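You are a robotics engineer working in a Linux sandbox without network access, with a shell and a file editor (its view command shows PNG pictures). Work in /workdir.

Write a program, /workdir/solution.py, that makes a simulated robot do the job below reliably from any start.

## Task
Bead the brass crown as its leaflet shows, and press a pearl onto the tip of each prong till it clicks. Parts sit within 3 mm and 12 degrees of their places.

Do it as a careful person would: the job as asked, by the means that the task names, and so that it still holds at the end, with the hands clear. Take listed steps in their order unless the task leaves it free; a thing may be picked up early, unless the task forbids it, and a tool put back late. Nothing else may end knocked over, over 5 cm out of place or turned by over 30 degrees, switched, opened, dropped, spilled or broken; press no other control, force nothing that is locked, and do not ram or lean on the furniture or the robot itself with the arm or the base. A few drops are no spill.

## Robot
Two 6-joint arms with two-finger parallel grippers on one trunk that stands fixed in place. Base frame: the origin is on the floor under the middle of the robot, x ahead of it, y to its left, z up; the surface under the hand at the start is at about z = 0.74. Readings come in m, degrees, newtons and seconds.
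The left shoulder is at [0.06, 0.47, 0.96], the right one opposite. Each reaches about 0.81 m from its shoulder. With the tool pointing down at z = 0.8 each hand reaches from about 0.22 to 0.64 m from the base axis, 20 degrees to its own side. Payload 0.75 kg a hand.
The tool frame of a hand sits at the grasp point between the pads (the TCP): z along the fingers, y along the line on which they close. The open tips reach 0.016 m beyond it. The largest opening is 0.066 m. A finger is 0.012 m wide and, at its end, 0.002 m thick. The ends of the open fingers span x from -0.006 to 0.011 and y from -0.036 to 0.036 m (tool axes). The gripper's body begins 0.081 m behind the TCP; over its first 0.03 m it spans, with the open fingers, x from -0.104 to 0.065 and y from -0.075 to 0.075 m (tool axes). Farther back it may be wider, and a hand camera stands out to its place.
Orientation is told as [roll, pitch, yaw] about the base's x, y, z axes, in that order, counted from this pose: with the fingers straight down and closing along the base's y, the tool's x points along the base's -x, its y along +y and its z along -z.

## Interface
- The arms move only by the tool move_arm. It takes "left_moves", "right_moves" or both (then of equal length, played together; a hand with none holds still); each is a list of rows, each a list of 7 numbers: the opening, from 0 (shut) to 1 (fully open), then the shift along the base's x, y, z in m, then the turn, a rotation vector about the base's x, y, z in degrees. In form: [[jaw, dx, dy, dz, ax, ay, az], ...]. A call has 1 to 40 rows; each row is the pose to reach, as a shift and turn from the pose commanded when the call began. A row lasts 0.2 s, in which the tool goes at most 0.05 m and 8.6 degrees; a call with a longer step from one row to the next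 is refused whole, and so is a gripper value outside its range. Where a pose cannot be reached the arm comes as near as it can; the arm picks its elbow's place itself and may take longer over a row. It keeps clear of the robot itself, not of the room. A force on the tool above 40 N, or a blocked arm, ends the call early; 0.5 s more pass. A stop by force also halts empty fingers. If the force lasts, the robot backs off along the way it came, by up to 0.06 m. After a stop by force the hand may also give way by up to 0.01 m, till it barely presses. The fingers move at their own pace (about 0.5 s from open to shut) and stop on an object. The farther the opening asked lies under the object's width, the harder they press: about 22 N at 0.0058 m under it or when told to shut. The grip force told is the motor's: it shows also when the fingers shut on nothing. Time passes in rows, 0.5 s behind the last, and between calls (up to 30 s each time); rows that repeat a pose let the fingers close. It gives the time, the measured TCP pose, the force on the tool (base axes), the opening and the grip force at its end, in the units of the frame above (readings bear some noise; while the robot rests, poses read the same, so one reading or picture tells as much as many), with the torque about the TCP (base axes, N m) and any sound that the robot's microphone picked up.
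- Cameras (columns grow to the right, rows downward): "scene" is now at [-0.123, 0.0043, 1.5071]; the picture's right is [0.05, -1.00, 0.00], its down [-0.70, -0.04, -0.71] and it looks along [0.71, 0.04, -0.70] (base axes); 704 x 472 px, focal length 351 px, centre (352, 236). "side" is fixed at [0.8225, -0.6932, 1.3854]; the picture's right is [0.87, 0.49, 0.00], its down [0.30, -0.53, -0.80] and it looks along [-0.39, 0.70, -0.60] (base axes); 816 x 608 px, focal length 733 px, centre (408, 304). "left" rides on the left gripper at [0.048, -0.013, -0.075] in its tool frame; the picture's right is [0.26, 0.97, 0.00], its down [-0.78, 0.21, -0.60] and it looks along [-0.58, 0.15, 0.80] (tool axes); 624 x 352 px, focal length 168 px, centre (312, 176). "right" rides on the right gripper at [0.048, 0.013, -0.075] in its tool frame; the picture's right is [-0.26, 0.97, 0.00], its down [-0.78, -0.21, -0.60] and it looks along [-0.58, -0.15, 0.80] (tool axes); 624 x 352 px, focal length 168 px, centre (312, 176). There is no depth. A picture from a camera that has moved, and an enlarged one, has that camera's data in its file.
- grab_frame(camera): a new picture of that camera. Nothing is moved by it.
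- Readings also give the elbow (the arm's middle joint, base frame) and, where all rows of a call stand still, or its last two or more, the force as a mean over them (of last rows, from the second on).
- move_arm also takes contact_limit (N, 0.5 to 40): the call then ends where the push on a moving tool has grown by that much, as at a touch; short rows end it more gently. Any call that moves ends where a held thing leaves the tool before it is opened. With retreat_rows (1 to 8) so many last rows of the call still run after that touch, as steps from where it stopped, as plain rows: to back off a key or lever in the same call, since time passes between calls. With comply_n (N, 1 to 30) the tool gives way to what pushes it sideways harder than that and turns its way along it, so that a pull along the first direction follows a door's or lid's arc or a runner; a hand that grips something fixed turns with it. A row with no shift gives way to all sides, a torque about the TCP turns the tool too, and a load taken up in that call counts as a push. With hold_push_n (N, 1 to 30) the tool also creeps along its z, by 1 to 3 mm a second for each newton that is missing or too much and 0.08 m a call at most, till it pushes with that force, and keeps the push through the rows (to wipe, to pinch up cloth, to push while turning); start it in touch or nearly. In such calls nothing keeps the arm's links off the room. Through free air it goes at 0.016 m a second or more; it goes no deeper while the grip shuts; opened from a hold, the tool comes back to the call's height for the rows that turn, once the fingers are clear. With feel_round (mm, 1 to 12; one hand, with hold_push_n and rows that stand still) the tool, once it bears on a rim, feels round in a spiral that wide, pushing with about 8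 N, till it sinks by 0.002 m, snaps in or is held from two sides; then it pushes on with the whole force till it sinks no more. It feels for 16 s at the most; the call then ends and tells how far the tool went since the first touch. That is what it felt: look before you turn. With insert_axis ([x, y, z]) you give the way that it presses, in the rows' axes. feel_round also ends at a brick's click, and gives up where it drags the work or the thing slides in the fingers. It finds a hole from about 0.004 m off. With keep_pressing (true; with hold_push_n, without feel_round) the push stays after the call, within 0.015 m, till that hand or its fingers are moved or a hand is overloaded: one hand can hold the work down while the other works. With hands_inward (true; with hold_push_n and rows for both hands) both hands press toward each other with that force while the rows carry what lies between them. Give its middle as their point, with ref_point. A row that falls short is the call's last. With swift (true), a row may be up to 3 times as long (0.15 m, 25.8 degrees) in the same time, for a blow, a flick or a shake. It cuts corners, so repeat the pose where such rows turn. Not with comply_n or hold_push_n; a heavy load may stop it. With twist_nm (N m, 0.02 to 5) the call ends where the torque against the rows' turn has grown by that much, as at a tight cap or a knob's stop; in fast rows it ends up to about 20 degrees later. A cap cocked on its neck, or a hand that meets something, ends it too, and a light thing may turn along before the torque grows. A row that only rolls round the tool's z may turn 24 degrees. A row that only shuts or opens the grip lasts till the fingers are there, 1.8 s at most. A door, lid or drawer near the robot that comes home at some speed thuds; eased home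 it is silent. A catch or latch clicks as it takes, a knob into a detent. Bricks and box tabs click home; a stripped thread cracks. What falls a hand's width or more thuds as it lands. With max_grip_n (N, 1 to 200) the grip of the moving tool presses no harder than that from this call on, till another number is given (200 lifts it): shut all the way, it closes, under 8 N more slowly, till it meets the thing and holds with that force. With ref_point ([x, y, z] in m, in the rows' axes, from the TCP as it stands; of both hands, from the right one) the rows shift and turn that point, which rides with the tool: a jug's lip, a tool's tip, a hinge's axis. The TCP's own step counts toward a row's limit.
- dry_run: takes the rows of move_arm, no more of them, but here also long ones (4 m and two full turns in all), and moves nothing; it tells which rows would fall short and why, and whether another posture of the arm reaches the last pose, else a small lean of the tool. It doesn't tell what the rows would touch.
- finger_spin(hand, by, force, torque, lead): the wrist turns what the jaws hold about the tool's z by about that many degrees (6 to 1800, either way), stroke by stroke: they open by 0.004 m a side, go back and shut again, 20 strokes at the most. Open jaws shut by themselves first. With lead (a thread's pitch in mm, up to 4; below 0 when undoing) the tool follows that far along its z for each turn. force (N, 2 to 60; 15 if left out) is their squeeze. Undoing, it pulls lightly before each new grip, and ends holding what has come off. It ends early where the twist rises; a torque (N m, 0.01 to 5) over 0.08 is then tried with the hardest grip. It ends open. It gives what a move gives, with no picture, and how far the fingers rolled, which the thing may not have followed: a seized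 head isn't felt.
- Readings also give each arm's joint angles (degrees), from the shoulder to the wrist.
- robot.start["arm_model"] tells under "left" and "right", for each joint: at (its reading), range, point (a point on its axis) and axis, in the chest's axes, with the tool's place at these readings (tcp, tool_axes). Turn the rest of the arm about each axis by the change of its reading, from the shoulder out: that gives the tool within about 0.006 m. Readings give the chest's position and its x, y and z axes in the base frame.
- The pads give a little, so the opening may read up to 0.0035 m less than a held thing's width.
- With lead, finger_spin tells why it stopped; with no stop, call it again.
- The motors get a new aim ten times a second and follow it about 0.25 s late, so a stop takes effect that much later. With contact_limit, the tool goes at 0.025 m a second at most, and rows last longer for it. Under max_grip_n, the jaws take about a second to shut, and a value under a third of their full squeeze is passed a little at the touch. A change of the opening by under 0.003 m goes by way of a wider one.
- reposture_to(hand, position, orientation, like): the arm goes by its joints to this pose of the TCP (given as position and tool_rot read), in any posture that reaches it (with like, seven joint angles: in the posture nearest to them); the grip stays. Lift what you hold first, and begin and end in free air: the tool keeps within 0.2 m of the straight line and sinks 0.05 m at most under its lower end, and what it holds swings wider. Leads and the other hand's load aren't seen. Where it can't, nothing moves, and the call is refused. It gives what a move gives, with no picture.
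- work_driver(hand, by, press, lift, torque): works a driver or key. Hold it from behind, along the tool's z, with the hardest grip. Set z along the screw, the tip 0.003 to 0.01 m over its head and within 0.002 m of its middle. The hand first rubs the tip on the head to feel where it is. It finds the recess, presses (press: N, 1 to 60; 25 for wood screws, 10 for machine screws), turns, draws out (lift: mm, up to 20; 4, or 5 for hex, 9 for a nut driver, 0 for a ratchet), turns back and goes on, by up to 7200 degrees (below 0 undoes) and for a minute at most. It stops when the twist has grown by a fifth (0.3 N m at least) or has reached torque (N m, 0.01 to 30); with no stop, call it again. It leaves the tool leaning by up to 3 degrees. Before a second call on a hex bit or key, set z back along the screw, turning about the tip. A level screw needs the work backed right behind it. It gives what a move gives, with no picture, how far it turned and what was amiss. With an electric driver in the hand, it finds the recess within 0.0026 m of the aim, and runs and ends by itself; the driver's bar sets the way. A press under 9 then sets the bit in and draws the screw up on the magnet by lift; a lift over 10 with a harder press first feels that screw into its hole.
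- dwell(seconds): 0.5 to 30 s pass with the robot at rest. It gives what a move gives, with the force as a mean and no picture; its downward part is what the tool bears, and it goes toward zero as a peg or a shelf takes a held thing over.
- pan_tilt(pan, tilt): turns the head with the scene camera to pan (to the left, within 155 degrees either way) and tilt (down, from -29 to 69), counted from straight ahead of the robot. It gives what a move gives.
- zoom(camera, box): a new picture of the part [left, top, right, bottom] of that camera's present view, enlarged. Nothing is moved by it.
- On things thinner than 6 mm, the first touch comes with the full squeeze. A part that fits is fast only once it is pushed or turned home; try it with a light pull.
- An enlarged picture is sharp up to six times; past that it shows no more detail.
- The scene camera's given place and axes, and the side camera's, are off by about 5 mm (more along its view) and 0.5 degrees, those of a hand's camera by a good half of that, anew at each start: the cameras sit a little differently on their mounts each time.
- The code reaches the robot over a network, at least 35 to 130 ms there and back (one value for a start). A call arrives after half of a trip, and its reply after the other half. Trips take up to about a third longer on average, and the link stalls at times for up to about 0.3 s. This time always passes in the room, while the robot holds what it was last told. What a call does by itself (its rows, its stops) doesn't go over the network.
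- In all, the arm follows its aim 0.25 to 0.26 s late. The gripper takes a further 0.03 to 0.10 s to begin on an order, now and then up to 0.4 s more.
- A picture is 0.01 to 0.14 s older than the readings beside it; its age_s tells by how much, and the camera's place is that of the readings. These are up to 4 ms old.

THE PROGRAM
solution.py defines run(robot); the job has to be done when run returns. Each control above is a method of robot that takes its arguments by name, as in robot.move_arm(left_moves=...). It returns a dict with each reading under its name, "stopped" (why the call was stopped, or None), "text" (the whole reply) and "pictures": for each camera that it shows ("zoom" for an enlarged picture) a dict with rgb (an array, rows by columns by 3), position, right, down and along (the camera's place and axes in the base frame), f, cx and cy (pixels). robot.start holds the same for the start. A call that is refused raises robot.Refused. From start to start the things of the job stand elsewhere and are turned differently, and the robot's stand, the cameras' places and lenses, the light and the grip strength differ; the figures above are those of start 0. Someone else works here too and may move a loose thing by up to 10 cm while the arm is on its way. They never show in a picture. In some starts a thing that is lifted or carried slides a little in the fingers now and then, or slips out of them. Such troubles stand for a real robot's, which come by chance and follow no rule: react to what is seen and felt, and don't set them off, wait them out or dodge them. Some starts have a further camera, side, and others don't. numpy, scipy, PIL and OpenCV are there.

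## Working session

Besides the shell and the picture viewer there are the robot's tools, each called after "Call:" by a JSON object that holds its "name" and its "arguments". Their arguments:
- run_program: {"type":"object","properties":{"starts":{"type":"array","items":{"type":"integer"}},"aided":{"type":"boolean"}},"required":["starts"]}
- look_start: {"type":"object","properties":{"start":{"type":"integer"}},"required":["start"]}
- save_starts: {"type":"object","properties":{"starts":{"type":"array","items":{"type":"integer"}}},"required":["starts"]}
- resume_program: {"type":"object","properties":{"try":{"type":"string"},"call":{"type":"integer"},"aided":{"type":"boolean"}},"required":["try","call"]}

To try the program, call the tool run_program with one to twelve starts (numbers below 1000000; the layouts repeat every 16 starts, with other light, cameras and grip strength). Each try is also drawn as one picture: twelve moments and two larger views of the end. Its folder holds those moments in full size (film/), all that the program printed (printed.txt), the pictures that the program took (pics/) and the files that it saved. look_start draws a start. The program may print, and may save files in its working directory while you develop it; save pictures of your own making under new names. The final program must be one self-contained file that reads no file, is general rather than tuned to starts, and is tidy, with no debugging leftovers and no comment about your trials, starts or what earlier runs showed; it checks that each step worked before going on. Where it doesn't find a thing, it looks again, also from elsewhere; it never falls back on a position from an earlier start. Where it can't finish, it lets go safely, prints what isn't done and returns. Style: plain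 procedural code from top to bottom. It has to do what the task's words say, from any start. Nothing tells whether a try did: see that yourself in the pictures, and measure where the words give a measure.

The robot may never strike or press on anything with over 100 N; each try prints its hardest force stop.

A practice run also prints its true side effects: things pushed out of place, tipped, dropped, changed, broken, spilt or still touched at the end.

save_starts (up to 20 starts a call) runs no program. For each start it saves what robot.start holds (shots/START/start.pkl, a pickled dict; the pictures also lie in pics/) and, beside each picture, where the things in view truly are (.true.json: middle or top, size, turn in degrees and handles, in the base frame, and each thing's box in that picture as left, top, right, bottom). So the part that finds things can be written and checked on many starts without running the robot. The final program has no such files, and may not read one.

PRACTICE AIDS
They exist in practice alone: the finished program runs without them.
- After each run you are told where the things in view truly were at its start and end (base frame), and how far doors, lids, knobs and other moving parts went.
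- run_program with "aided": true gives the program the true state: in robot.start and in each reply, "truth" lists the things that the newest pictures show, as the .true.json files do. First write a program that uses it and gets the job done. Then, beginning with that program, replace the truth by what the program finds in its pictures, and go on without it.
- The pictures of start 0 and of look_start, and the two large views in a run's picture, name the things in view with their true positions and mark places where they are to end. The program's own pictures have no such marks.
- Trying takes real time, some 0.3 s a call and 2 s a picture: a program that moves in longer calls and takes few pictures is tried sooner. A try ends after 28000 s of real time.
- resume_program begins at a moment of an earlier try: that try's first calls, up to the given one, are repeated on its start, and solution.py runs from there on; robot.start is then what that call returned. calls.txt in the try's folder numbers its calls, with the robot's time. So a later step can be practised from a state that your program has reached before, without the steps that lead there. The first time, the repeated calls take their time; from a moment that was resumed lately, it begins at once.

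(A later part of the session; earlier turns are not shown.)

```bash
cd /workdir; ls -R runs/002_start0; cat runs/002_start0/printed.txt | head -30; cat runs/002_start0/calls.txt
```

```text
runs/002_start0:
calls.txt
film
film.png
pics
printed.txt
solution.py

runs/002_start0/film:
00_0s.png
01_0s.png
02_0s.png
03_2s.png
04_2s.png
05_2s.png
06_2s.png
07_2s.png
08_2s.png
09_4s.png
10_4s.png
11_4s.png

runs/002_start0/pics:
000_left.json
000_left.png
000_right.json
000_right.png
000_scene.json
000_scene.png
000_side.json
000_side.png
002_scene.json
002_scene.png
003_zoom.json
003_zoom.png
004_zoom.json
004_zoom.png
005_zoom.json
005_zoom.png
006_zoom.json
006_zoom.png
007_zoom.json
007_zoom.png
008_zoom.json
008_zoom.png
009_zoom.json
009_zoom.png
010_zoom.json
010_zoom.png
011_zoom.json
011_zoom.png
012_zoom.json
012_zoom.png
time: 2.3
left_position: [0.3396, 0.3528, 1.0258]
left_tool_rot: [0.2, 0.7, -0.1]
left_force: [7.8, -4.4, 1.0]
left_torque: [-0.07, -0.37, 0.03]
left_finger_gap: 0.0661
left_grip_force: 0.1
left_joint angles: [22.7, -9.6, 0.0, 107.3, 0.1, 83.1, 22.5]
left_elbow: [0.0674, 0.4665, 1.2671]
right_position: [0.3318, -0.3751, 1.0503]
right_tool_rot: [-0.1, 0.4, 0.1]
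right_force: [10.1, 3.9, 2.9]
right_torque: [-0.01, -0.25, 0.02]
right_finger_gap: 0.0659
right_grip_force: 0.1
right_joint angles: [19.2, -13.1, 0.0, 106.1, 0.1, 87.4, 19.1]
right_elbow: [0.05, -0.4754, 1.2664]
left joints allow a turn about the tool's z of: [190.0, -150.0]
right joints allow a turn about the tool's z of: [150.0, -190.0]
chest position: [-0.0, 0.0001, 0.96]
chest axes: [[1.0, 0.0, 0.0], [0.0, 1.0, 0.0], [0.0, 0.0, 1.0]]
head pan, tilt: [2.9, 44.6]
[]
taken
4.10 times; it has an f, cx and cy of its own {'position': array([-0.123 ,  0.0043,  1.5071]), 'right': array([ 0.0514, -0.9987,  0.    ]), 'down': array([-0.7016, -0.0361, -0.7116]), 'along': array([ 0.7107,  0.0366, -0.7026]), 'f': 1440.9, 'cx': 237.1, 'cy': 496.6, 'age_s': 0.03, 'rgb': (472, 704, 3)}
8.58 times; it has an f, cx and cy of its own {'position': array([-0.123 ,  0.0043,  1.5071]), 'right': array([ 0.0514, -0.9987,  0.    ]), 'down': array([-0.7016, -0.0361, -0.7116]), 'along': array([ 0.7107,  0.0366, -0.7026]), 'f': 3012.7, 'cx': 412.1, 'cy': 995.5, 'age_s': 0.05, 'rgb': (472, 704, 3)}
8.58 times; it has an f, cx and cy of its own {'position': array([-0.123 ,  0.0043,  1.5071]), 'right': array([ 0.0514, -0.9987,  0.    ]), 'down': array([-0.7016, -0.0361, -0.7116]), 'along': array([ 0.7107,  0.0366, -0.7026]), 'f': 3012.7, 'cx': -188.7, 'cy': 995.5, 'age_s': 0.036, 'rgb': (472, 704, 3)}
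8.58 times; it has an f, cx and cy of its own {'position': array([-0.123 ,  0.0043,  1.5071]), 'right': array([ 0.0514, -0.9987,  0.    ]), 'down': array([-0.7016, -0.0361, -0.7116]), 'along': array([ 0.7107,  0.0366, -0.7026]), 'f': 3012.7, 'cx': 412.1, 'cy': 566.4, 'age_s': 0.032, 'rgb': (472, 704, 3)}
8.58 times; it has an f, cx and cy of its own {'position': array([-0.123 ,  0.0043,  1.5071]), 'right': array([ 0.0514, -0.9987,  0.    ]), 'down': array([-0.7016, -0.0361, -0.7116]), 'along': array([ 0.7107,  0.0366, -0.7026]), 'f': 3012.7, 'cx': -188.7, 'cy': 566.4, 'age_s': 0.028, 'rgb': (472, 704, 3)}
6.74 times; it has an f, cx and cy of its own {'position': array([-0.123 ,  0.0043,  1.5071]), 'right': array([ 0.0514, -0.9987,  0.    ]), 'down': array([-0.7016, -0.0361, -0.7116]), 'along': array([ 0.7107,  0.0366, -0.7026]), 'f': 2367.1, 'cx': 129.5, 'cy': 141.6, 'age_s': 0.048, 'rgb': (472, 704, 3)}
1 2.3 s move_arm
2 2.4 s grab_frame
3 2.5 s zoom
4 2.6 s zoom
5 2.7 s zoom
6 2.9 s zoom
7 3.0 s zoom
8 3.1 s zoom
9 3.2 s zoom
10 3.4 s zoom
11 3.5 s zoom
12 3.6 s zoom
```

View /workdir/runs/002_start0/pics/003_zoom.png

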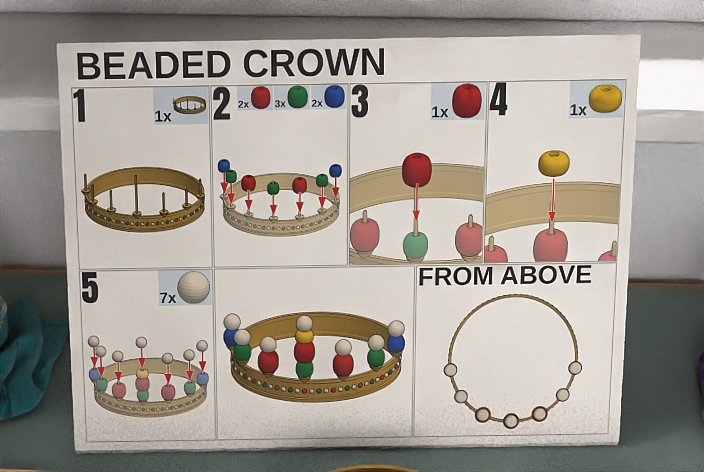

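```bash
cd /workdir; cat > mont.py <<'EOF'
import sys,cv2,numpy as np
def mont(files,out,cols=2,scale=1.0):
    ims=[cv2.imread(f) if isinstance(f,str) else f for f in files]
    if scale!=1: ims=[cv2.resize(i,None,fx=scale,fy=scale,interpolation=cv2.INTER_AREA if scale<1 else cv2.INTER_CUBIC) for i in ims]
    h=max(i.shape[0] for i in ims);w=max(i.shape[1] for i in ims)
    rows=(len(ims)+cols-1)//cols
    M=np.zeros((rows*h,cols*w,3),np.uint8)
    for k,i in enumerate(ims): M[k//cols*h:k//cols*h+i.shape[0],k%cols*w:k%cols*w+i.shape[1]]=i
    cv2.imwrite(out,M)
if __name__=='__main__':
    mont(sys.argv[4:],sys.argv[1],int(sys.argv[2]),float(sys.argv[3]))
EOF
P=runs/002_start0/pics; python3 mont.py pics/a.png 2 1 $P/00[4-7]_zoom.png;  python3 mont.py pics/b.png 2 1 $P/008_zoom.png $P/009_zoom.png $P/011_zoom.png $P/012_zoom.png
```

```text
(no output)
```

View /workdir/pics/a.png

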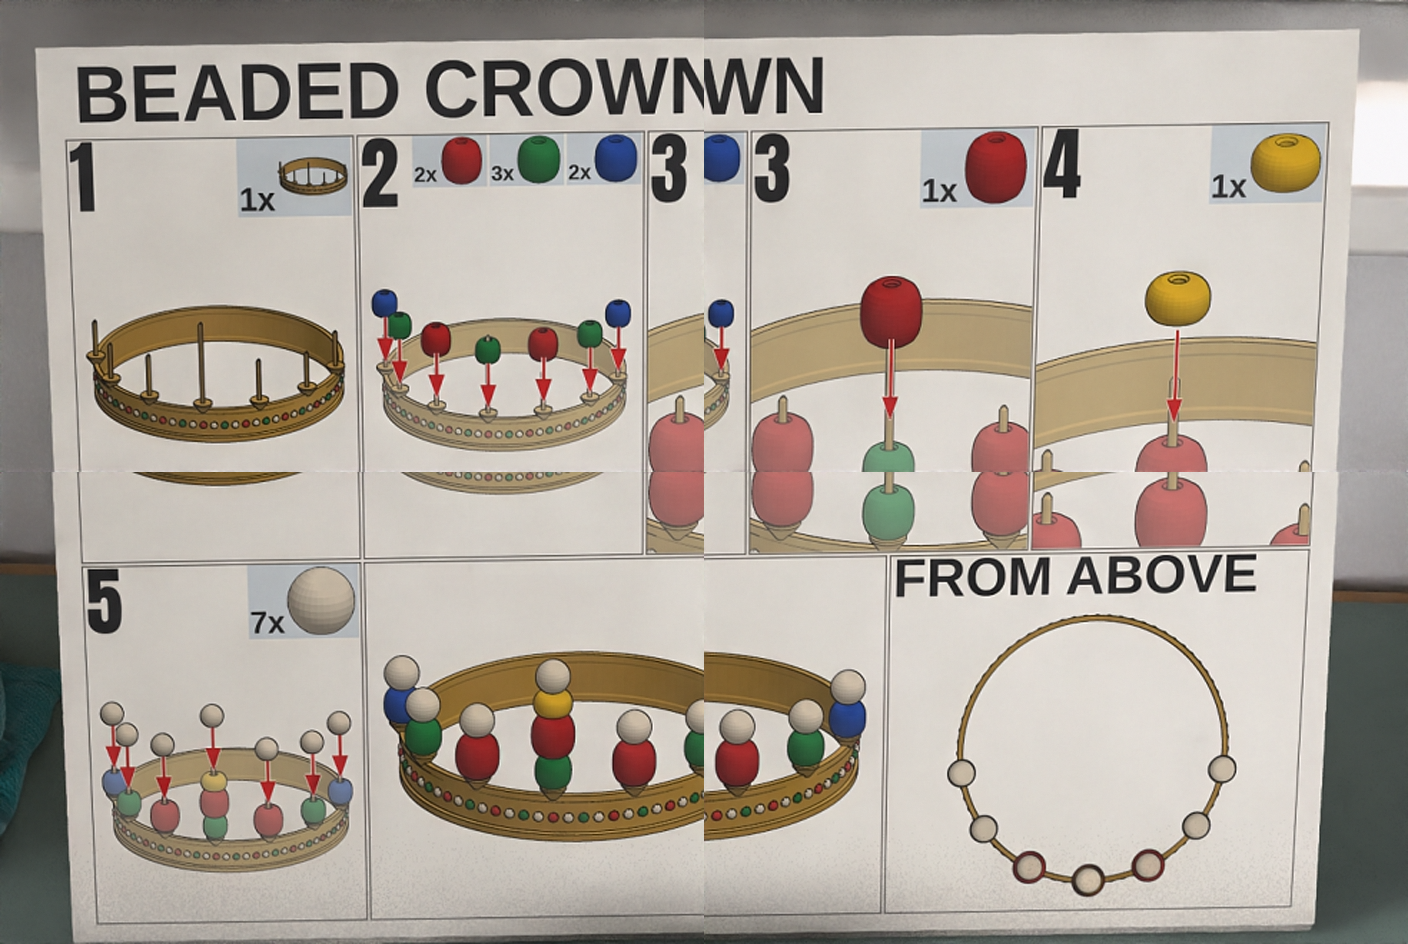

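View /workdir/pics/b.png

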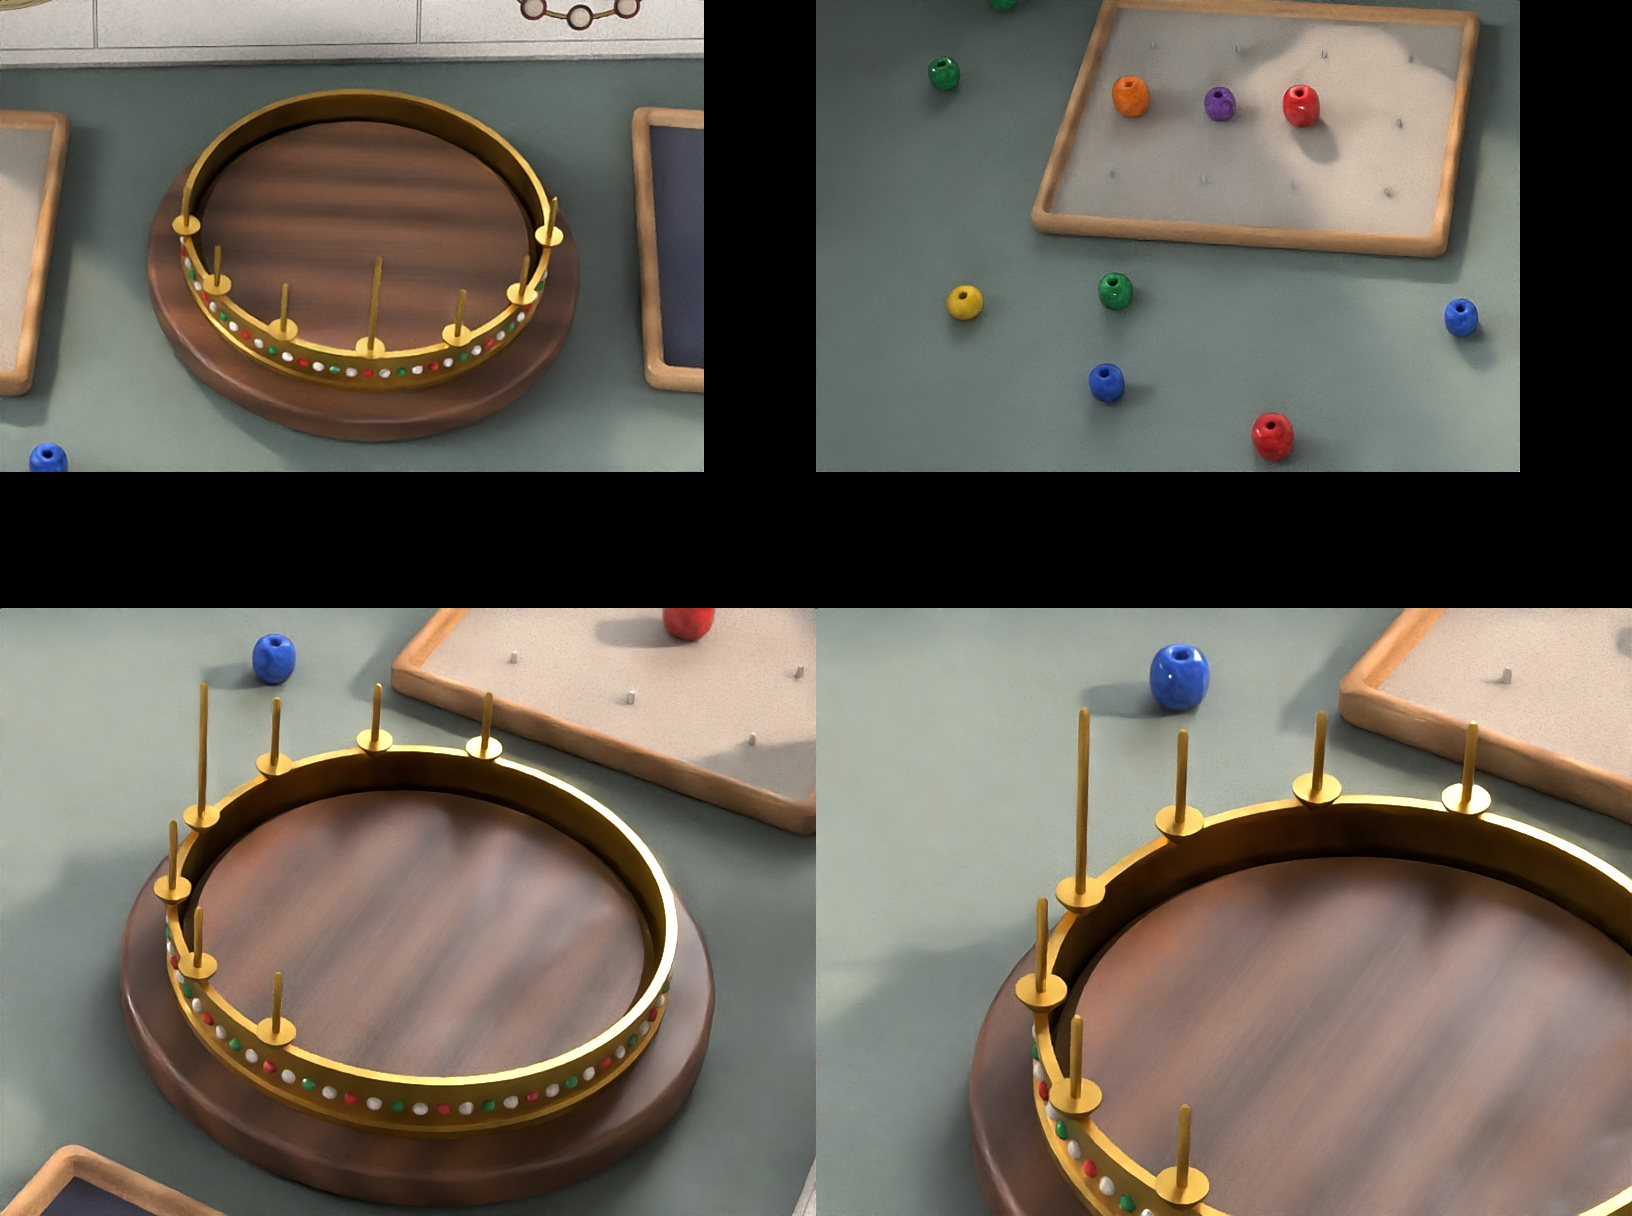

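```bash
cd /workdir; cat > solution.py <<'EOF'
import numpy as np, pickle
from scipy.spatial.transform import Rotation as Rot
R0=np.diag([-1.,1,-1])
def pose(r,h):
    return np.array(r[h+'_position']), Rot.from_euler('xyz',r[h+'_tool_rot'],degrees=True).as_matrix()@R0
def ori(az,t): return Rot.from_euler('yz',[-t,az],degrees=True).as_matrix()@R0
LOG=[]
def run(robot):
    s=robot.start
    cmd={h:[pose(s,h)[0],R0.copy()] for h in ('left','right')}
    def go(h,p,R,jaw=1,n=None,hold=0,tag='',**kw):
        dp=np.array(p)-cmd[h][0]; rv=Rot.from_matrix(R@cmd[h][1].T).as_rotvec(degrees=True)
        if n is None: n=max(1,int(np.ceil(max(np.linalg.norm(dp)/0.03,np.linalg.norm(rv)/7))))
        rows=[[jaw]+list(map(float,np.r_[dp,rv]*(i+1)/n)) for i in range(n)]
        rows+= [rows[-1]]*hold
        r=robot.move_arm(**{h+'_moves':rows},**kw)
        cmd[h]=[np.array(p,float),R]
        P,Q=pose(r,h)
        print(tag,'t',r['time'],'err mm',np.round((P-p)*1000,1),'rot',np.round(Rot.from_matrix(Q@R.T).as_rotvec(degrees=True),1),r[h+'_force'],r[h+'_joint angles'],r['stopped'])
        LOG.append(dict(tag=tag,h=h,p=np.array(p),R=R,r={k:v for k,v in r.items() if k!='pictures'}))
        return r
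    def pic(cam,box=None,tag=''):
        r=robot.zoom(camera=cam,box=box) if box else robot.grab_frame(camera=cam)
        LOG.append(dict(tag=tag,pic=list(r['pictures'].values())[0],truth=r.get('truth')))
        print('keys',list(r))
    go('right',[0.33,-0.35,1.0],R0)
    p0=np.array([0.47,0.02,0.87]); az=np.degrees(np.arctan2(p0[1]-0.47,p0[0]-0.06))
    R=ori(az,38)
    go('left',p0+[-0.03,0.03,0.08],R)
    r=go('left',p0,R);print(r['text'])
    for i in range(3): go('left',p0,R,tag='stay')
    pic('left'); pic('left',[260,100,416,188])
    u=np.array([np.cos(np.radians(az)),np.sin(np.radians(az)),0]); v=np.array([-u[1],u[0],0]); w=np.array([0,0,1.])
    for nm,d in (('u',u),('v',v),('w',w)):
        for k in list(range(1,9))+list(range(7,-9,-1))+list(range(-7,1)):
            r=go('left',p0+d*k*0.001,R,tag=f'{nm}{k}')
            if k%4==0: pic('left',[260,60,416,148],tag=f'{nm}{k}')
    go('left',p0,R,jaw=0.23,hold=3);pic('left'); pic('left',[260,100,416,188])
    go('left',p0,R,jaw=0,hold=3);pic('left'); pic('left',[260,100,416,188])
    pic('scene'); pic('side');pic('side',[380,200,560,400])
    pickle.dump(LOG,open('log.pkl','wb'))
EOF
```

```text
(no output)
```

Call:
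{"name": "run_program", "arguments": {"starts": [0]}}

```text
start 0: the program ran to its end; ended at 94 s after 137 calls; force stops 0; side effects: none; picture: runs/003_start0/film.png
truly, at the start (base frame, m): blue crown bead middle [0.414, 0.231, 0.747], turned -51.0 degrees; green crown bead middle [0.465, 0.237, 0.747], turned 153.0 degrees; red crown bead middle [0.388, 0.153, 0.749], turned 123.0 degrees; green crown bead middle [0.602, 0.353, 0.747], turned 108.0 degrees; red crown bead middle [0.435, -0.115, 0.749], turned -16.0 degrees; yellow crown bead middle [0.458, 0.307, 0.745], turned -120.0 degrees; red crown bead middle [0.579, 0.165, 0.756], turned 46.0 degrees; green crown bead middle [0.661, 0.337, 0.747], turned 171.0 degrees; blue crown bead middle [0.457, 0.076, 0.747], turned 129.0 degrees; pearl middle [0.61, -0.303, 0.753], turned -147.0 degrees; pearl middle [0.528, -0.3, 0.753], turned 169.0 degrees; pearl middle [0.426, -0.294, 0.747], turned 79.0 degrees; pearl middle [0.654, -0.236, 0.753], turned -150.0 degrees; pearl middle [0.438, -0.249, 0.747], turned -5.0 degrees; pearl middle [0.427, -0.159, 0.747], turned 171.0 degrees; pearl middle [0.416, -0.381, 0.747], turned 136.0 degrees
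truly, at the end (base frame, m): blue crown bead middle [0.414, 0.231, 0.747], turned -51.0 degrees; green crown bead middle [0.465, 0.237, 0.747], turned 153.0 degrees; red crown bead middle [0.388, 0.153, 0.749], turned 123.0 degrees; green crown bead middle [0.602, 0.353, 0.747], turned 108.0 degrees; red crown bead middle [0.435, -0.115, 0.749], turned -16.0 degrees; yellow crown bead middle [0.458, 0.307, 0.745], turned -120.0 degrees; red crown bead middle [0.579, 0.165, 0.756], turned 47.0 degrees; green crown bead middle [0.661, 0.337, 0.747], turned 171.0 degrees; blue crown bead middle [0.457, 0.076, 0.747], turned 129.0 degrees; pearl middle [0.61, -0.303, 0.753], turned -147.0 degrees; pearl middle [0.528, -0.3, 0.753], turned 169.0 degrees; pearl middle [0.426, -0.294, 0.747], turned 79.0 degrees; pearl middle [0.654, -0.236, 0.753], turned -150.0 degrees; pearl middle [0.438, -0.249, 0.747], turned -5.0 degrees; pearl middle [0.427, -0.159, 0.747], turned 171.0 degrees; pearl middle [0.416, -0.381, 0.747], turned 136.0 degrees
, 3.4] [47.7, 35.6, 0.0, 82.8, 0.3, 24.4, -0.5] None
keys ['stopped', 'text', '4.00 times; it has an f, cx and cy of its own', 'pictures']
w-5 t 80.6 err mm [-0.9 -0.2  3. ] rot [ 0.4  0.4 -0.3] [1.6, -1.6, 4.5] [47.7, 35.6, 0.0, 82.8, 0.3, 24.2, -0.6] None
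w-6 t 81.4 err mm [-1.3 -0.1  3.1] rot [ 0.4  0.4 -0.3] [0.1, -1.5, 4.5] [47.7, 35.6, 0.0, 82.9, 0.3, 24.1, -0.6] None
w-7 t 82.2 err mm [-1.3  0.1  3. ] rot [ 0.4  0.4 -0.2] [0.5, 0.7, 4.5] [47.7, 35.7, 0.0, 82.9, 0.3, 24.0, -0.6] None
w-8 t 83.1 err mm [-1.4  0.   3.1] rot [ 0.4  0.4 -0.2] [1.3, -2.9, 4.3] [47.7, 35.8, 0.0, 83.1, 0.3, 23.8, -0.6] None
keys ['stopped', 'text', '4.00 times; it has an f, cx and cy of its own', 'pictures']
w-7 t 84.0 err mm [-1.4  0.1  1.8] rot [ 0.4  0.4 -0.2] [-4.6, 4.3, 4.0] [47.7, 35.8, 0.0, 83.1, 0.3, 23.8, -0.6] None
w-6 t 84.9 err mm [-1.4  0.2  0.6] rot [ 0.4  0.4 -0.2] [-5.2, 3.3, 2.0] [47.7, 35.8, 0.0, 83.1, 0.3, 23.8, -0.6] None
w-5 t 85.8 err mm [-1.4  0.5 -0.5] rot [ 0.4  0.4 -0.2] [-0.7, 1.0, 1.6] [47.7, 35.8, 0.0, 83.1, 0.3, 23.8, -0.6] None
w-4 t 86.6 err mm [-1.7  0.8 -1.9] rot [ 0.6  0.5 -0.2] [-3.6, 3.8, 1.0] [47.7, 35.8, 0.0, 83.1, 0.3, 23.9, -0.5] None
keys ['stopped', 'text', '4.00 times; it has an f, cx and cy of its own', 'pictures']
w-3 t 87.5 err mm [-1.9  1.1 -3.2] rot [ 0.7  0.6 -0.2] [-4.3, 4.9, 0.6] [47.7, 35.8, 0.0, 83.1, 0.3, 24.1, -0.5] None
w-2 t 88.3 err mm [-2.2  1.4 -4.5] rot [ 0.8  0.7 -0.2] [-2.9, 2.2, 0.1] [47.7, 35.8, 0.0, 83.1, 0.3, 24.2, -0.5] None
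w-1 t 89.1 err mm [-2.3  1.5 -5.6] rot [ 0.8  0.7 -0.2] [-1.1, 1.2, -0.4] [47.7, 35.8, 0.0, 83.1, 0.3, 24.3, -0.5] None
w0 t 89.9 err mm [-2.5  1.7 -6.7] rot [ 0.9  0.8 -0.2] [-1.5, 0.6, -2.8] [47.7, 35.8, 0.0, 83.1, 0.3, 24.4, -0.5] None
keys ['stopped', 'text', '4.00 times; it has an f, cx and cy of its own', 'pictures']
 t 91.9 err mm [-3.   1.6 -6.6] rot [ 1.   1.  -0.4] [-1.0, 1.4, -0.4] [47.7, 35.8, 0.0, 83.0, 0.6, 24.6, -0.9] None
keys ['stopped', 'text', 'taken', 'pictures']
keys ['stopped', 'text', '4.00 times; it has an f, cx and cy of its own', 'pictures']
 t 93.7 err mm [-3.1  0.9 -6.4] rot [ 0.9  1.1 -0.3] [-0.9, 0.6, 0.7] [47.7, 35.8, 0.0, 83.0, 1.1, 24.6, -1.1] None
keys ['stopped', 'text', 'taken', 'pictures']
keys ['stopped', 'text', '4.00 times; it has an f, cx and cy of its own', 'pictures']
keys ['stopped', 'text', 'taken', 'pictures']
keys ['stopped', 'text', 'taken', 'pictures']
keys ['stopped', 'text', '3.04 times; it has an f, cx and cy of its own', 'pictures']
```

```bash
cd /workdir; ls runs/003_start0 runs/003_start0/pics | tr '\n' ' '; grep -v ^keys runs/003_start0/printed.txt | cut -c1-150 | sed 's/None//; s/err mm//' | head -100
```

```text
runs/003_start0: calls.txt film film.png log.pkl pics printed.txt solution.py  runs/003_start0/pics: 000_left.json 000_left.png 000_right.json 000_right.png 000_scene.json 000_scene.png 000_side.json 000_side.png 008_left.json 008_left.png 009_zoom.json 009_zoom.png 015_zoom.json 015_zoom.png 020_zoom.json 020_zoom.png 026_zoom.json 026_zoom.png 032_zoom.json 032_zoom.png 037_zoom.json 037_zoom.png 043_zoom.json 043_zoom.png 048_zoom.json 048_zoom.png 054_zoom.json 054_zoom.png 060_zoom.json 060_zoom.png 065_zoom.json 065_zoom.png 071_zoom.json 071_zoom.png 077_zoom.json 077_zoom.png 082_zoom.json 082_zoom.png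 088_zoom.json 088_zoom.png 093_zoom.json 093_zoom.png 099_zoom.json 099_zoom.png 105_zoom.json 105_zoom.png 110_zoom.json 110_zoom.png 116_zoom.json 116_zoom.png 122_zoom.json 122_zoom.png 127_zoom.json 127_zoom.png 133_zoom.json 133_zoom.png 139_zoom.json 139_zoom.png 144_zoom.json 144_zoom.png 147_left.json 147_left.png 148_zoom.json 148_zoom.png 150_left.json 150_left.png 151_zoom.json 151_zoom.png 152_scene.json 152_scene.png 153_side.json 153_side.png 154_zoom.json 154_zoom.png  t 2.3  [0.6 1.8 2.4] rot [-0.3  0.8  0.1] [9.2, 4.2, 3.2] [24.2, -10.0, 0.0, 112.3, 0.1, 78.6, 24.0] 
 t 4.7  [0.1 0.2 3.6] rot [ 0.4  0.3 -0.1] [0.7, -2.1, 4.5] [47.8, 21.2, 0.0, 89.4, 0.0, 31.9, 0.0] 
 t 6.1  [-4.1  2.1 -1.9] rot [ 1.   0.9 -0.3] [-8.8, 7.7, 2.4] [47.8, 35.2, 0.0, 83.2, 0.3, 25.0, -0.5] 
time: 6.1
left_position: [0.4659, 0.0221, 0.8681]
left_tool_rot: [0.0, -36.7, -48.0]
left_force: [-8.8, 7.7, 2.4]
left_torque: [0.27, 0.17, -0.03]
left_finger_gap: 0.0661
left_grip_force: 0.0
left_joint angles: [47.8, 35.2, 0.0, 83.2, 0.3, 25.0, -0.5]
left_elbow: [0.2107, 0.3088, 1.1718]
right_position: [0.3302, -0.3482, 1.002]
right_tool_rot: [-0.3, 0.8, 0.2]
right_force: [5.5, 1.7, 1.1]
right_torque: [-0.03, -0.15, 0.03]
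right_finger_gap: 0.0659
right_grip_force: 0.0
right_joint angles: [24.2, -10.1, 0.0, 112.4, 0.1, 78.5, 24.0]
right_elbow: [0.0667, -0.4654, 1.2634]
left joints allow a turn about the tool's z of: [170.0, -170.0]
chest position: [-0.0, 0.0001, 0.96]
chest axes: [[1.0, 0.0, 0.0], [0.0, 1.0, 0.0], [0.0, 0.0, 1.0]]
head pan, tilt: [2.9, 44.6]
stay t 6.9  [-3.5  1.7 -1.9] rot [ 1.   0.9 -0.3] [-8.6, 7.6, 3.4] [47.7, 35.2, 0.0, 83.1, 0.3, 24.9, -0.5] 
stay t 7.7  [-3.3  1.7 -1.9] rot [ 0.9  0.8 -0.3] [-8.4, 8.1, 2.9] [47.7, 35.2, 0.0, 83.1, 0.3, 24.9, -0.5] 
stay t 8.6  [-3.2  1.6 -1.8] rot [ 0.9  0.8 -0.3] [-7.0, 7.7, 2.9] [47.7, 35.2, 0.0, 83.1, 0.3, 24.9, -0.5] 
u1 t 9.6  [-3.8  2.2 -2.2] rot [ 0.9  0.8 -0.3] [-9.3, 8.7, 2.8] [47.7, 35.3, 0.0, 83.0, 0.3, 24.9, -0.5] 
u2 t 10.4  [-2.6  1.2 -0.5] rot [ 0.7  0.6 -0.3] [-8.8, 8.3, 1.5] [47.7, 35.5, 0.0, 82.5, 0.3, 24.9, -0.5] 
u3 t 11.3  [-3.2  1.9 -0.5] rot [ 0.7  0.6 -0.3] [-9.3, 9.6, 1.3] [47.7, 35.5, 0.0, 82.5, 0.3, 24.9, -0.5] 
u4 t 12.1  [-2.9  1.6 -0.7] rot [ 0.6  0.5 -0.3] [-9.4, 9.0, 0.1] [47.7, 35.8, 0.0, 82.1, 0.3, 24.9, -0.5] 
u5 t 13.0  [-3.1  2.  -1. ] rot [ 0.6  0.5 -0.3] [-9.8, 10.0, 0.9] [47.7, 35.9, 0.0, 81.9, 0.4, 25.0, -0.6] 
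u6 t 13.8  [-2.7  1.8 -0.4] rot [ 0.6  0.5 -0.3] [-10.1, 10.4, 1.3] [47.7, 36.1, 0.0, 81.4, 0.4, 25.4, -0.6] 
u7 t 14.6  [-2.5  1.6 -1.4] rot [ 0.6  0.5 -0.3] [-10.4, 10.5, 0.5] [47.7, 36.4, 0.0, 81.0, 0.4, 25.5, -0.6] 
u8 t 15.4  [-2.5  1.2 -1.3] rot [ 0.6  0.5 -0.3] [-9.5, 10.7, 1.2] [47.7, 36.6, 0.0, 80.6, 0.4, 25.7, -0.6] 
u7 t 16.4  [-1.6  0.4 -1.3] rot [ 0.6  0.5 -0.3] [-2.3, 1.8, 2.1] [47.7, 36.6, 0.0, 80.6, 0.4, 25.7, -0.6] 
u6 t 17.2  [-1.  -0.3 -1.4] rot [ 0.7  0.6 -0.3] [2.9, -3.5, 2.1] [47.7, 36.6, 0.0, 80.6, 0.4, 25.7, -0.6] 
u5 t 18.0  [-1.5  0.5 -3.6] rot [ 0.9  0.8 -0.3] [4.4, -5.6, 1.0] [47.7, 36.6, 0.0, 80.9, 0.4, 25.6, -0.6] 
u4 t 18.8  [-2.3  1.4 -6.9] rot [ 1.1  1.  -0.3] [6.5, -7.0, -0.8] [47.7, 36.6, 0.0, 81.5, 0.4, 25.4, -0.6] 
u3 t 19.8  [-1.7  0.7 -7. ] rot [ 1.1  1.  -0.3] [6.2, -6.5, -0.4] [47.7, 36.6, 0.0, 81.5, 0.4, 25.4, -0.6] 
u2 t 20.6  [-1.4  0.5 -7.7] rot [ 1.2  1.1 -0.3] [6.9, -8.1, 0.1] [47.7, 36.6, 0.0, 81.7, 0.4, 25.3, -0.6] 
u1 t 21.4  [-1.5  0.7 -9.6] rot [ 1.3  1.1 -0.2] [7.7, -8.8, -1.2] [47.7, 36.6, 0.0, 82.1, 0.4, 25.1, -0.6] 
u0 t 22.2  [ -1.4   0.6 -10.9] rot [ 1.3  1.2 -0.2] [8.4, -9.3, -2.5] [47.7, 36.6, 0.0, 82.3, 0.4, 24.9, -0.6] 
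u-1 t 23.1  [ -2.    1.5 -13.3] rot [ 1.6  1.4 -0.2] [11.1, -10.4, -3.6] [47.7, 36.6, 0.0, 82.8, 0.4, 24.8, -0.7] 
u-2 t 24.0  [ -2.    1.4 -14.8] rot [ 1.6  1.5 -0.2] [10.1, -10.9, -3.8] [47.7, 36.5, 0.0, 83.1, 0.4, 24.6, -0.7] 
u-3 t 24.8  [ -2.5   1.9 -15.7] rot [ 1.8  1.6 -0.2] [11.8, -12.9, -3.9] [47.7, 36.4, 0.0, 83.4, 0.4, 24.6, -0.7] 
u-4 t 25.6  [ -2.2   1.7 -16.4] rot [ 1.8  1.6 -0.2] [11.7, -13.1, -5.7] [47.7, 36.4, 0.0, 83.6, 0.4, 24.4, -0.6] 
u-5 t 26.5  [ -2.3   1.8 -15.8] rot [ 1.7  1.5 -0.2] [10.0, -11.9, -5.4] [47.7, 36.1, 0.0, 84.0, 0.4, 24.2, -0.6] 
u-6 t 27.3  [ -2.6   2.2 -15. ] rot [ 1.7  1.5 -0.2] [11.7, -13.0, -5.2] [47.7, 35.8, 0.0, 84.4, 0.4, 24.1, -0.6] 
u-7 t 28.2  [ -2.3   1.9 -15.4] rot [ 1.7  1.5 -0.2] [12.7, -12.6, -5.8] [47.6, 35.8, 0.0, 84.6, 0.4, 24.0, -0.6] 
u-8 t 29.0  [ -2.    1.7 -15.7] rot [ 1.7  1.5 -0.2] [11.8, -12.2, -5.5] [47.6, 35.7, 0.0, 84.8, 0.4, 23.9, -0.6] 
u-7 t 29.9  [ -2.7   2.4 -15.5] rot [ 1.7  1.5 -0.2] [7.1, -7.9, -5.0] [47.7, 35.6, 0.0, 84.8, 0.4, 23.9, -0.6] 
u-6 t 30.7  [ -3.4   3.2 -15.3] rot [ 1.7  1.5 -0.2] [0.6, -0.5, -6.1] [47.7, 35.6, 0.0, 84.8, 0.4, 23.9, -0.6] 
u-5 t 31.6  [ -4.    3.6 -14.8] rot [ 1.6  1.5 -0.2] [0.9, -0.5, -4.9] [47.7, 35.6, 0.0, 84.8, 0.4, 23.9, -0.6] 
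u-4 t 32.4  [ -3.    2.8 -11.9] rot [ 1.3  1.2 -0.2] [-2.8, 3.2, -4.1] [47.7, 35.6, 0.0, 84.4, 0.4, 23.9, -0.6] 
u-3 t 33.3  [ -3.1   2.7 -10. ] rot [ 1.3  1.1 -0.2] [-4.2, 4.6, -3.3] [47.7, 35.6, 0.0, 84.1, 0.4, 24.2, -0.6] 
u-2 t 34.1  [-2.7  2.3 -8.2] rot [ 1.1  1.  -0.2] [-4.5, 5.6, -2.2] [47.7, 35.6, 0.0, 83.7, 0.4, 24.3, -0.6] 
u-1 t 34.9  [-3.2  3.  -8. ] rot [ 1.1  1.  -0.2] [-4.4, 5.0, -2.0] [47.7, 35.6, 0.0, 83.7, 0.4, 24.3, -0.6] 
u0 t 35.7  [-2.7  2.1 -5.2] rot [ 1.   0.9 -0.2] [-6.9, 7.2, -0.8] [47.7, 35.6, 0.0, 83.2, 0.4, 24.5, -0.6] 
v1 t 36.7  [-3.3  1.3 -5. ] rot [ 0.9  0.8 -0.3] [-5.5, 4.0, -0.6] [47.6, 35.6, 0.0, 83.2, 0.5, 24.6, -0.8] 
v2 t 37.5  [-4.   0.8 -4.9] rot [ 0.9  0.8 -0.3] [-4.7, 4.4, -1.0] [47.6, 35.6, 0.0, 83.1, 0.5, 24.6, -0.8] 
v3 t 38.3  [-3.   1.3 -5. ] rot [ 0.8  0.9 -0.3] [-4.4, 4.2, -0.2] [47.4, 35.6, 0.0, 83.1, 0.8, 24.6, -1.2] 
v4 t 39.1  [-3.4  0.9 -5. ] rot [ 0.8  0.9 -0.3] [-2.0, 0.7, -1.1] [47.3, 35.6, 0.0, 83.1, 1.0, 24.6, -1.4] 
v5 t 40.1  [-3.8  0.6 -4.6] rot [ 0.8  0.9 -0.3] [-1.0, 0.9, 0.2] [47.3, 35.6, 0.0, 83.1, 1.1, 24.6, -1.6] 
v6 t 40.9  [-3.1  0.7 -4.7] rot [ 0.9  0.8 -0.3] [-5.7, 4.9, -0.4] [47.1, 35.6, 0.0, 83.1, 1.3, 24.6, -1.9] 
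v7 t 41.7  [-3.6  0.2 -4.6] rot [ 0.9  0.8 -0.3] [-2.6, 1.5, 0.6] [47.0, 35.6, 0.0, 83.0, 1.4, 24.6, -2.2] 
v8 t 42.5  [-3.8  0.5 -4.3] rot [ 0.9  0.8 -0.3] [-2.1, 2.0, -1.3] [46.9, 35.6, 0.0, 83.0, 1.5, 24.6, -2.3] 
v7 t 43.4  [-3.   1.2 -4.3] rot [ 0.9  0.8 -0.3] [-2.1, 2.8, 0.6] [46.9, 35.6, 0.0, 83.0, 1.6, 24.6, -2.3] 
v6 t 44.2  [-2.1  2.  -4.3] rot [ 0.9  0.8 -0.2] [-3.9, 4.3, 0.0] [46.9, 35.6, 0.0, 83.0, 1.4, 24.6, -2.1] 
v5 t 45.0  [-1.3  2.5 -4.2] rot [ 0.9  0.8 -0.2] [-3.7, 4.2, 0.7] [46.9, 35.6, 0.0, 83.0, 1.4, 24.6, -2.1] 
v4 t 45.9  [-0.5  3.2 -4.2] rot [ 0.8  0.9 -0.1] [-3.3, 5.2, 0.1] [46.9, 35.6, 0.0, 83.0, 1.2, 24.6, -1.8] 
v3 t 46.8  [-0.6  3.  -4.4] rot [0.8 0.9 0. ] [-2.9, 5.3, 0.5] [47.1, 35.6, 0.0, 83.0, 1.0, 24.6, -1.4] 
v2 t 47.6  [-0.9  2.9 -4.3] rot [ 0.8  0.9 -0.1] [-0.2, 2.3, 0.1] [47.2, 35.6, 0.0, 83.0, 0.9, 24.6, -1.2] 
v1 t 48.4  [-0.7  2.7 -4.3] rot [ 0.8  0.9 -0.1] [-0.6, 2.0, 1.0] [47.3, 35.6, 0.0, 83.0, 0.7, 24.6, -1.0] 
v0 t 49.2  [-0.5  2.9 -4.3] rot [ 0.9  0.8 -0. ] [-0.8, 2.8, -0.2] [47.4, 35.6, 0.0, 83.0, 0.5, 24.6, -0.8] 
v-1 t 50.2  [-0.3  3.3 -4.2] rot [ 0.9  0.8 -0.1] [-2.0, 2.4, 0.1] [47.5, 35.6, 0.0, 83.0, 0.4, 24.6, -0.6] 
v-2 t 51.0  [-0.1  3.2 -4.2] rot [ 0.8  0.7 -0.1] [-0.7, 1.8, 0.6] [47.6, 35.6, 0.0, 83.0, 0.2, 24.6, -0.4] 
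v-3 t 51.8  [-0.7  2.6 -4.2] rot [ 0.8  0.7 -0. ] [-2.1, 3.6, 0.2] [47.8, 35.6, 0.0, 83.0, -0.1, 24.6, 0.2] 
v-4 t 52.6  [-0.2  3.1 -4.2] rot [ 0.8  0.7 -0. ] [-1.3, 1.6, -0.3] [47.9, 35.6, 0.0, 82.9, -0.2, 24.6, 0.3] 
v-5 t 53.6  [ 0.3  3.5 -4.2] rot [ 0.8  0.7 -0. ] [-1.3, 2.4, 0.7] [47.9, 35.6, 0.0, 82.9, -0.3, 24.6, 0.4] 
v-6 t 54.4  [-0.8  2.7 -4.3] rot [ 0.8  0.7 -0. ] [-2.1, 2.6, 0.2] [48.2, 35.6, 0.0, 82.9, -0.6, 24.6, 0.8] 
v-7 t 55.2  [-0.1  3.2 -4.3] rot [ 0.8  0.7 -0. ] [-0.8, 3.0, 0.6] [48.2, 35.6, 0.0, 82.9, -0.7, 24.6, 1.0] 
v-8 t 56.0  [ 0.3  3.2 -4.1] rot [ 0.8  0.7 -0. ] [-1.8, 2.5, 0.8] [48.3, 35.6, 0.0, 82.9, -0.8, 24.6, 1.1] 
v-7 t 56.9  [-0.6  2.3 -4.1] rot [ 0.8  0.7 -0. ] [-1.2, 2.3, 0.0] [48.3, 35.6, 0.0, 82.9, -0.8, 24.6, 1.2] 
v-6 t 57.8  [-1.4  1.6 -4. ] rot [ 0.8  0.7 -0. ] [-1.1, 0.9, -0.4] [48.3, 35.6, 0.0, 82.9, -0.8, 24.6, 1.2] 
v-5 t 58.6  [-2.2  0.9 -4. ] rot [ 0.8  0.7 -0.1] [-4.7, 3.9, -1.0] [48.3, 35.6, 0.0, 82.9, -0.8, 24.6, 1.1] 
v-4 t 59.4  [-3.2 -0.  -4.2] rot [ 0.8  0.7 -0.2] [-4.8, 3.0, -0.2] [48.3, 35.6, 0.0, 82.9, -0.5, 24.7, 0.8] 
v-3 t 60.3  [-3.1  0.  -3.8] rot [ 0.8  0.7 -0.2] [-3.6, 3.7, -1.0] [48.2, 35.6, 0.0, 82.9, -0.4, 24.7, 0.5] 
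v-2 t 61.1  [-2.8  0.2 -3.9] rot [ 0.8  0.7 -0.2] [-3.3, 2.2, 2.2] [48.1, 35.7, 0.0, 82.8, -0.2, 24.7, 0.2] 
v-1 t 61.9  [-2.2  0.7 -3.8] rot [ 0.8  0.7 -0.3] [0.4, -1.1, -0.8] [47.9, 35.7, 0.0, 82.8, 0.1, 24.7, -0.2] 
v0 t 62.8  [-2.7  0.1 -3.8] rot [ 0.8  0.7 -0.3] [-0.1, -0.8, 0.7] [47.8, 35.7, 0.0, 82.8, 0.2, 24.7, -0.4] 
w1 t 63.7  [-2.6  0.2 -4.9] rot [ 0.8  0.7 -0.3] [-0.6, 0.4, -1.8] [47.8, 35.7, 0.0, 82.8, 0.2, 24.7, -0.4] 
w2 t 64.5  [-2.6  0.3 -5.8] rot [ 0.8  0.7 -0.3] [-1.2, -0.5, -1.3] [47.8, 35.7, 0.0, 82.8, 0.2, 24.7, -0.4] 
w3 t 65.3  [-2.6  0.5 -6.9] rot [ 0.9  0.8 -0.3] [-0.5, -0.2, -1.9] [47.8, 35.7, 0.0, 82.8, 0.3, 24.7, -0.5] 
w4 t 66.1  [-3.2  1.1 -8.5] rot [ 1.1  1.  -0.3] [-1.8, 0.9, -2.3] [47.8, 35.6, 0.0, 82.8, 0.3, 25.0, -0.4] 
w5 t 67.1  [-3.2  1.2 -9.4] rot [ 1.1  1.  -0.3] [-0.8, -0.1, -4.0] [47.8, 35.6, 0.0, 82.8, 0.3, 25.1, -0.4] 
w6 t 67.9  [ -3.3   1.8 -10.9] rot [ 1.3  1.1 -0.3] [-3.0, 2.7, -3.6] [47.7, 35.6, 0.0, 82.8, 0.3, 25.3, -0.5] 
w7 t 68.7  [ -3.4   2.  -11.9] rot [ 1.3  1.2 -0.3] [-3.1, 2.6, -4.1] [47.7, 35.6, 0.0, 82.8, 0.3, 25.5, -0.5] 
w8 t 69.5  [ -3.5   2.2 -12.9] rot [ 1.4  1.3 -0.3] [-1.4, 1.5, -4.3] [47.7, 35.6, 0.0, 82.7, 0.3, 25.6, -0.5] 
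w7 t 70.5  [ -3.4   2.1 -11.6] rot [ 1.3  1.2 -0.3] [-0.1, 0.4, -3.1] [47.7, 35.6, 0.0, 82.7, 0.3, 25.6, -0.5] 
```

```bash
cd /workdir; P=runs/003_start0/pics; python3 mont.py pics/a.png 2 1.2 $P/008_left.png $P/009_zoom.png $P/147_left.png $P/148_zoom.png $P/150_left.png $P/151_zoom.png;  python3 mont.py pics/b.png 2 1 $P/152_scene.png $P/154_zoom.png
```

```text
(no output)
```

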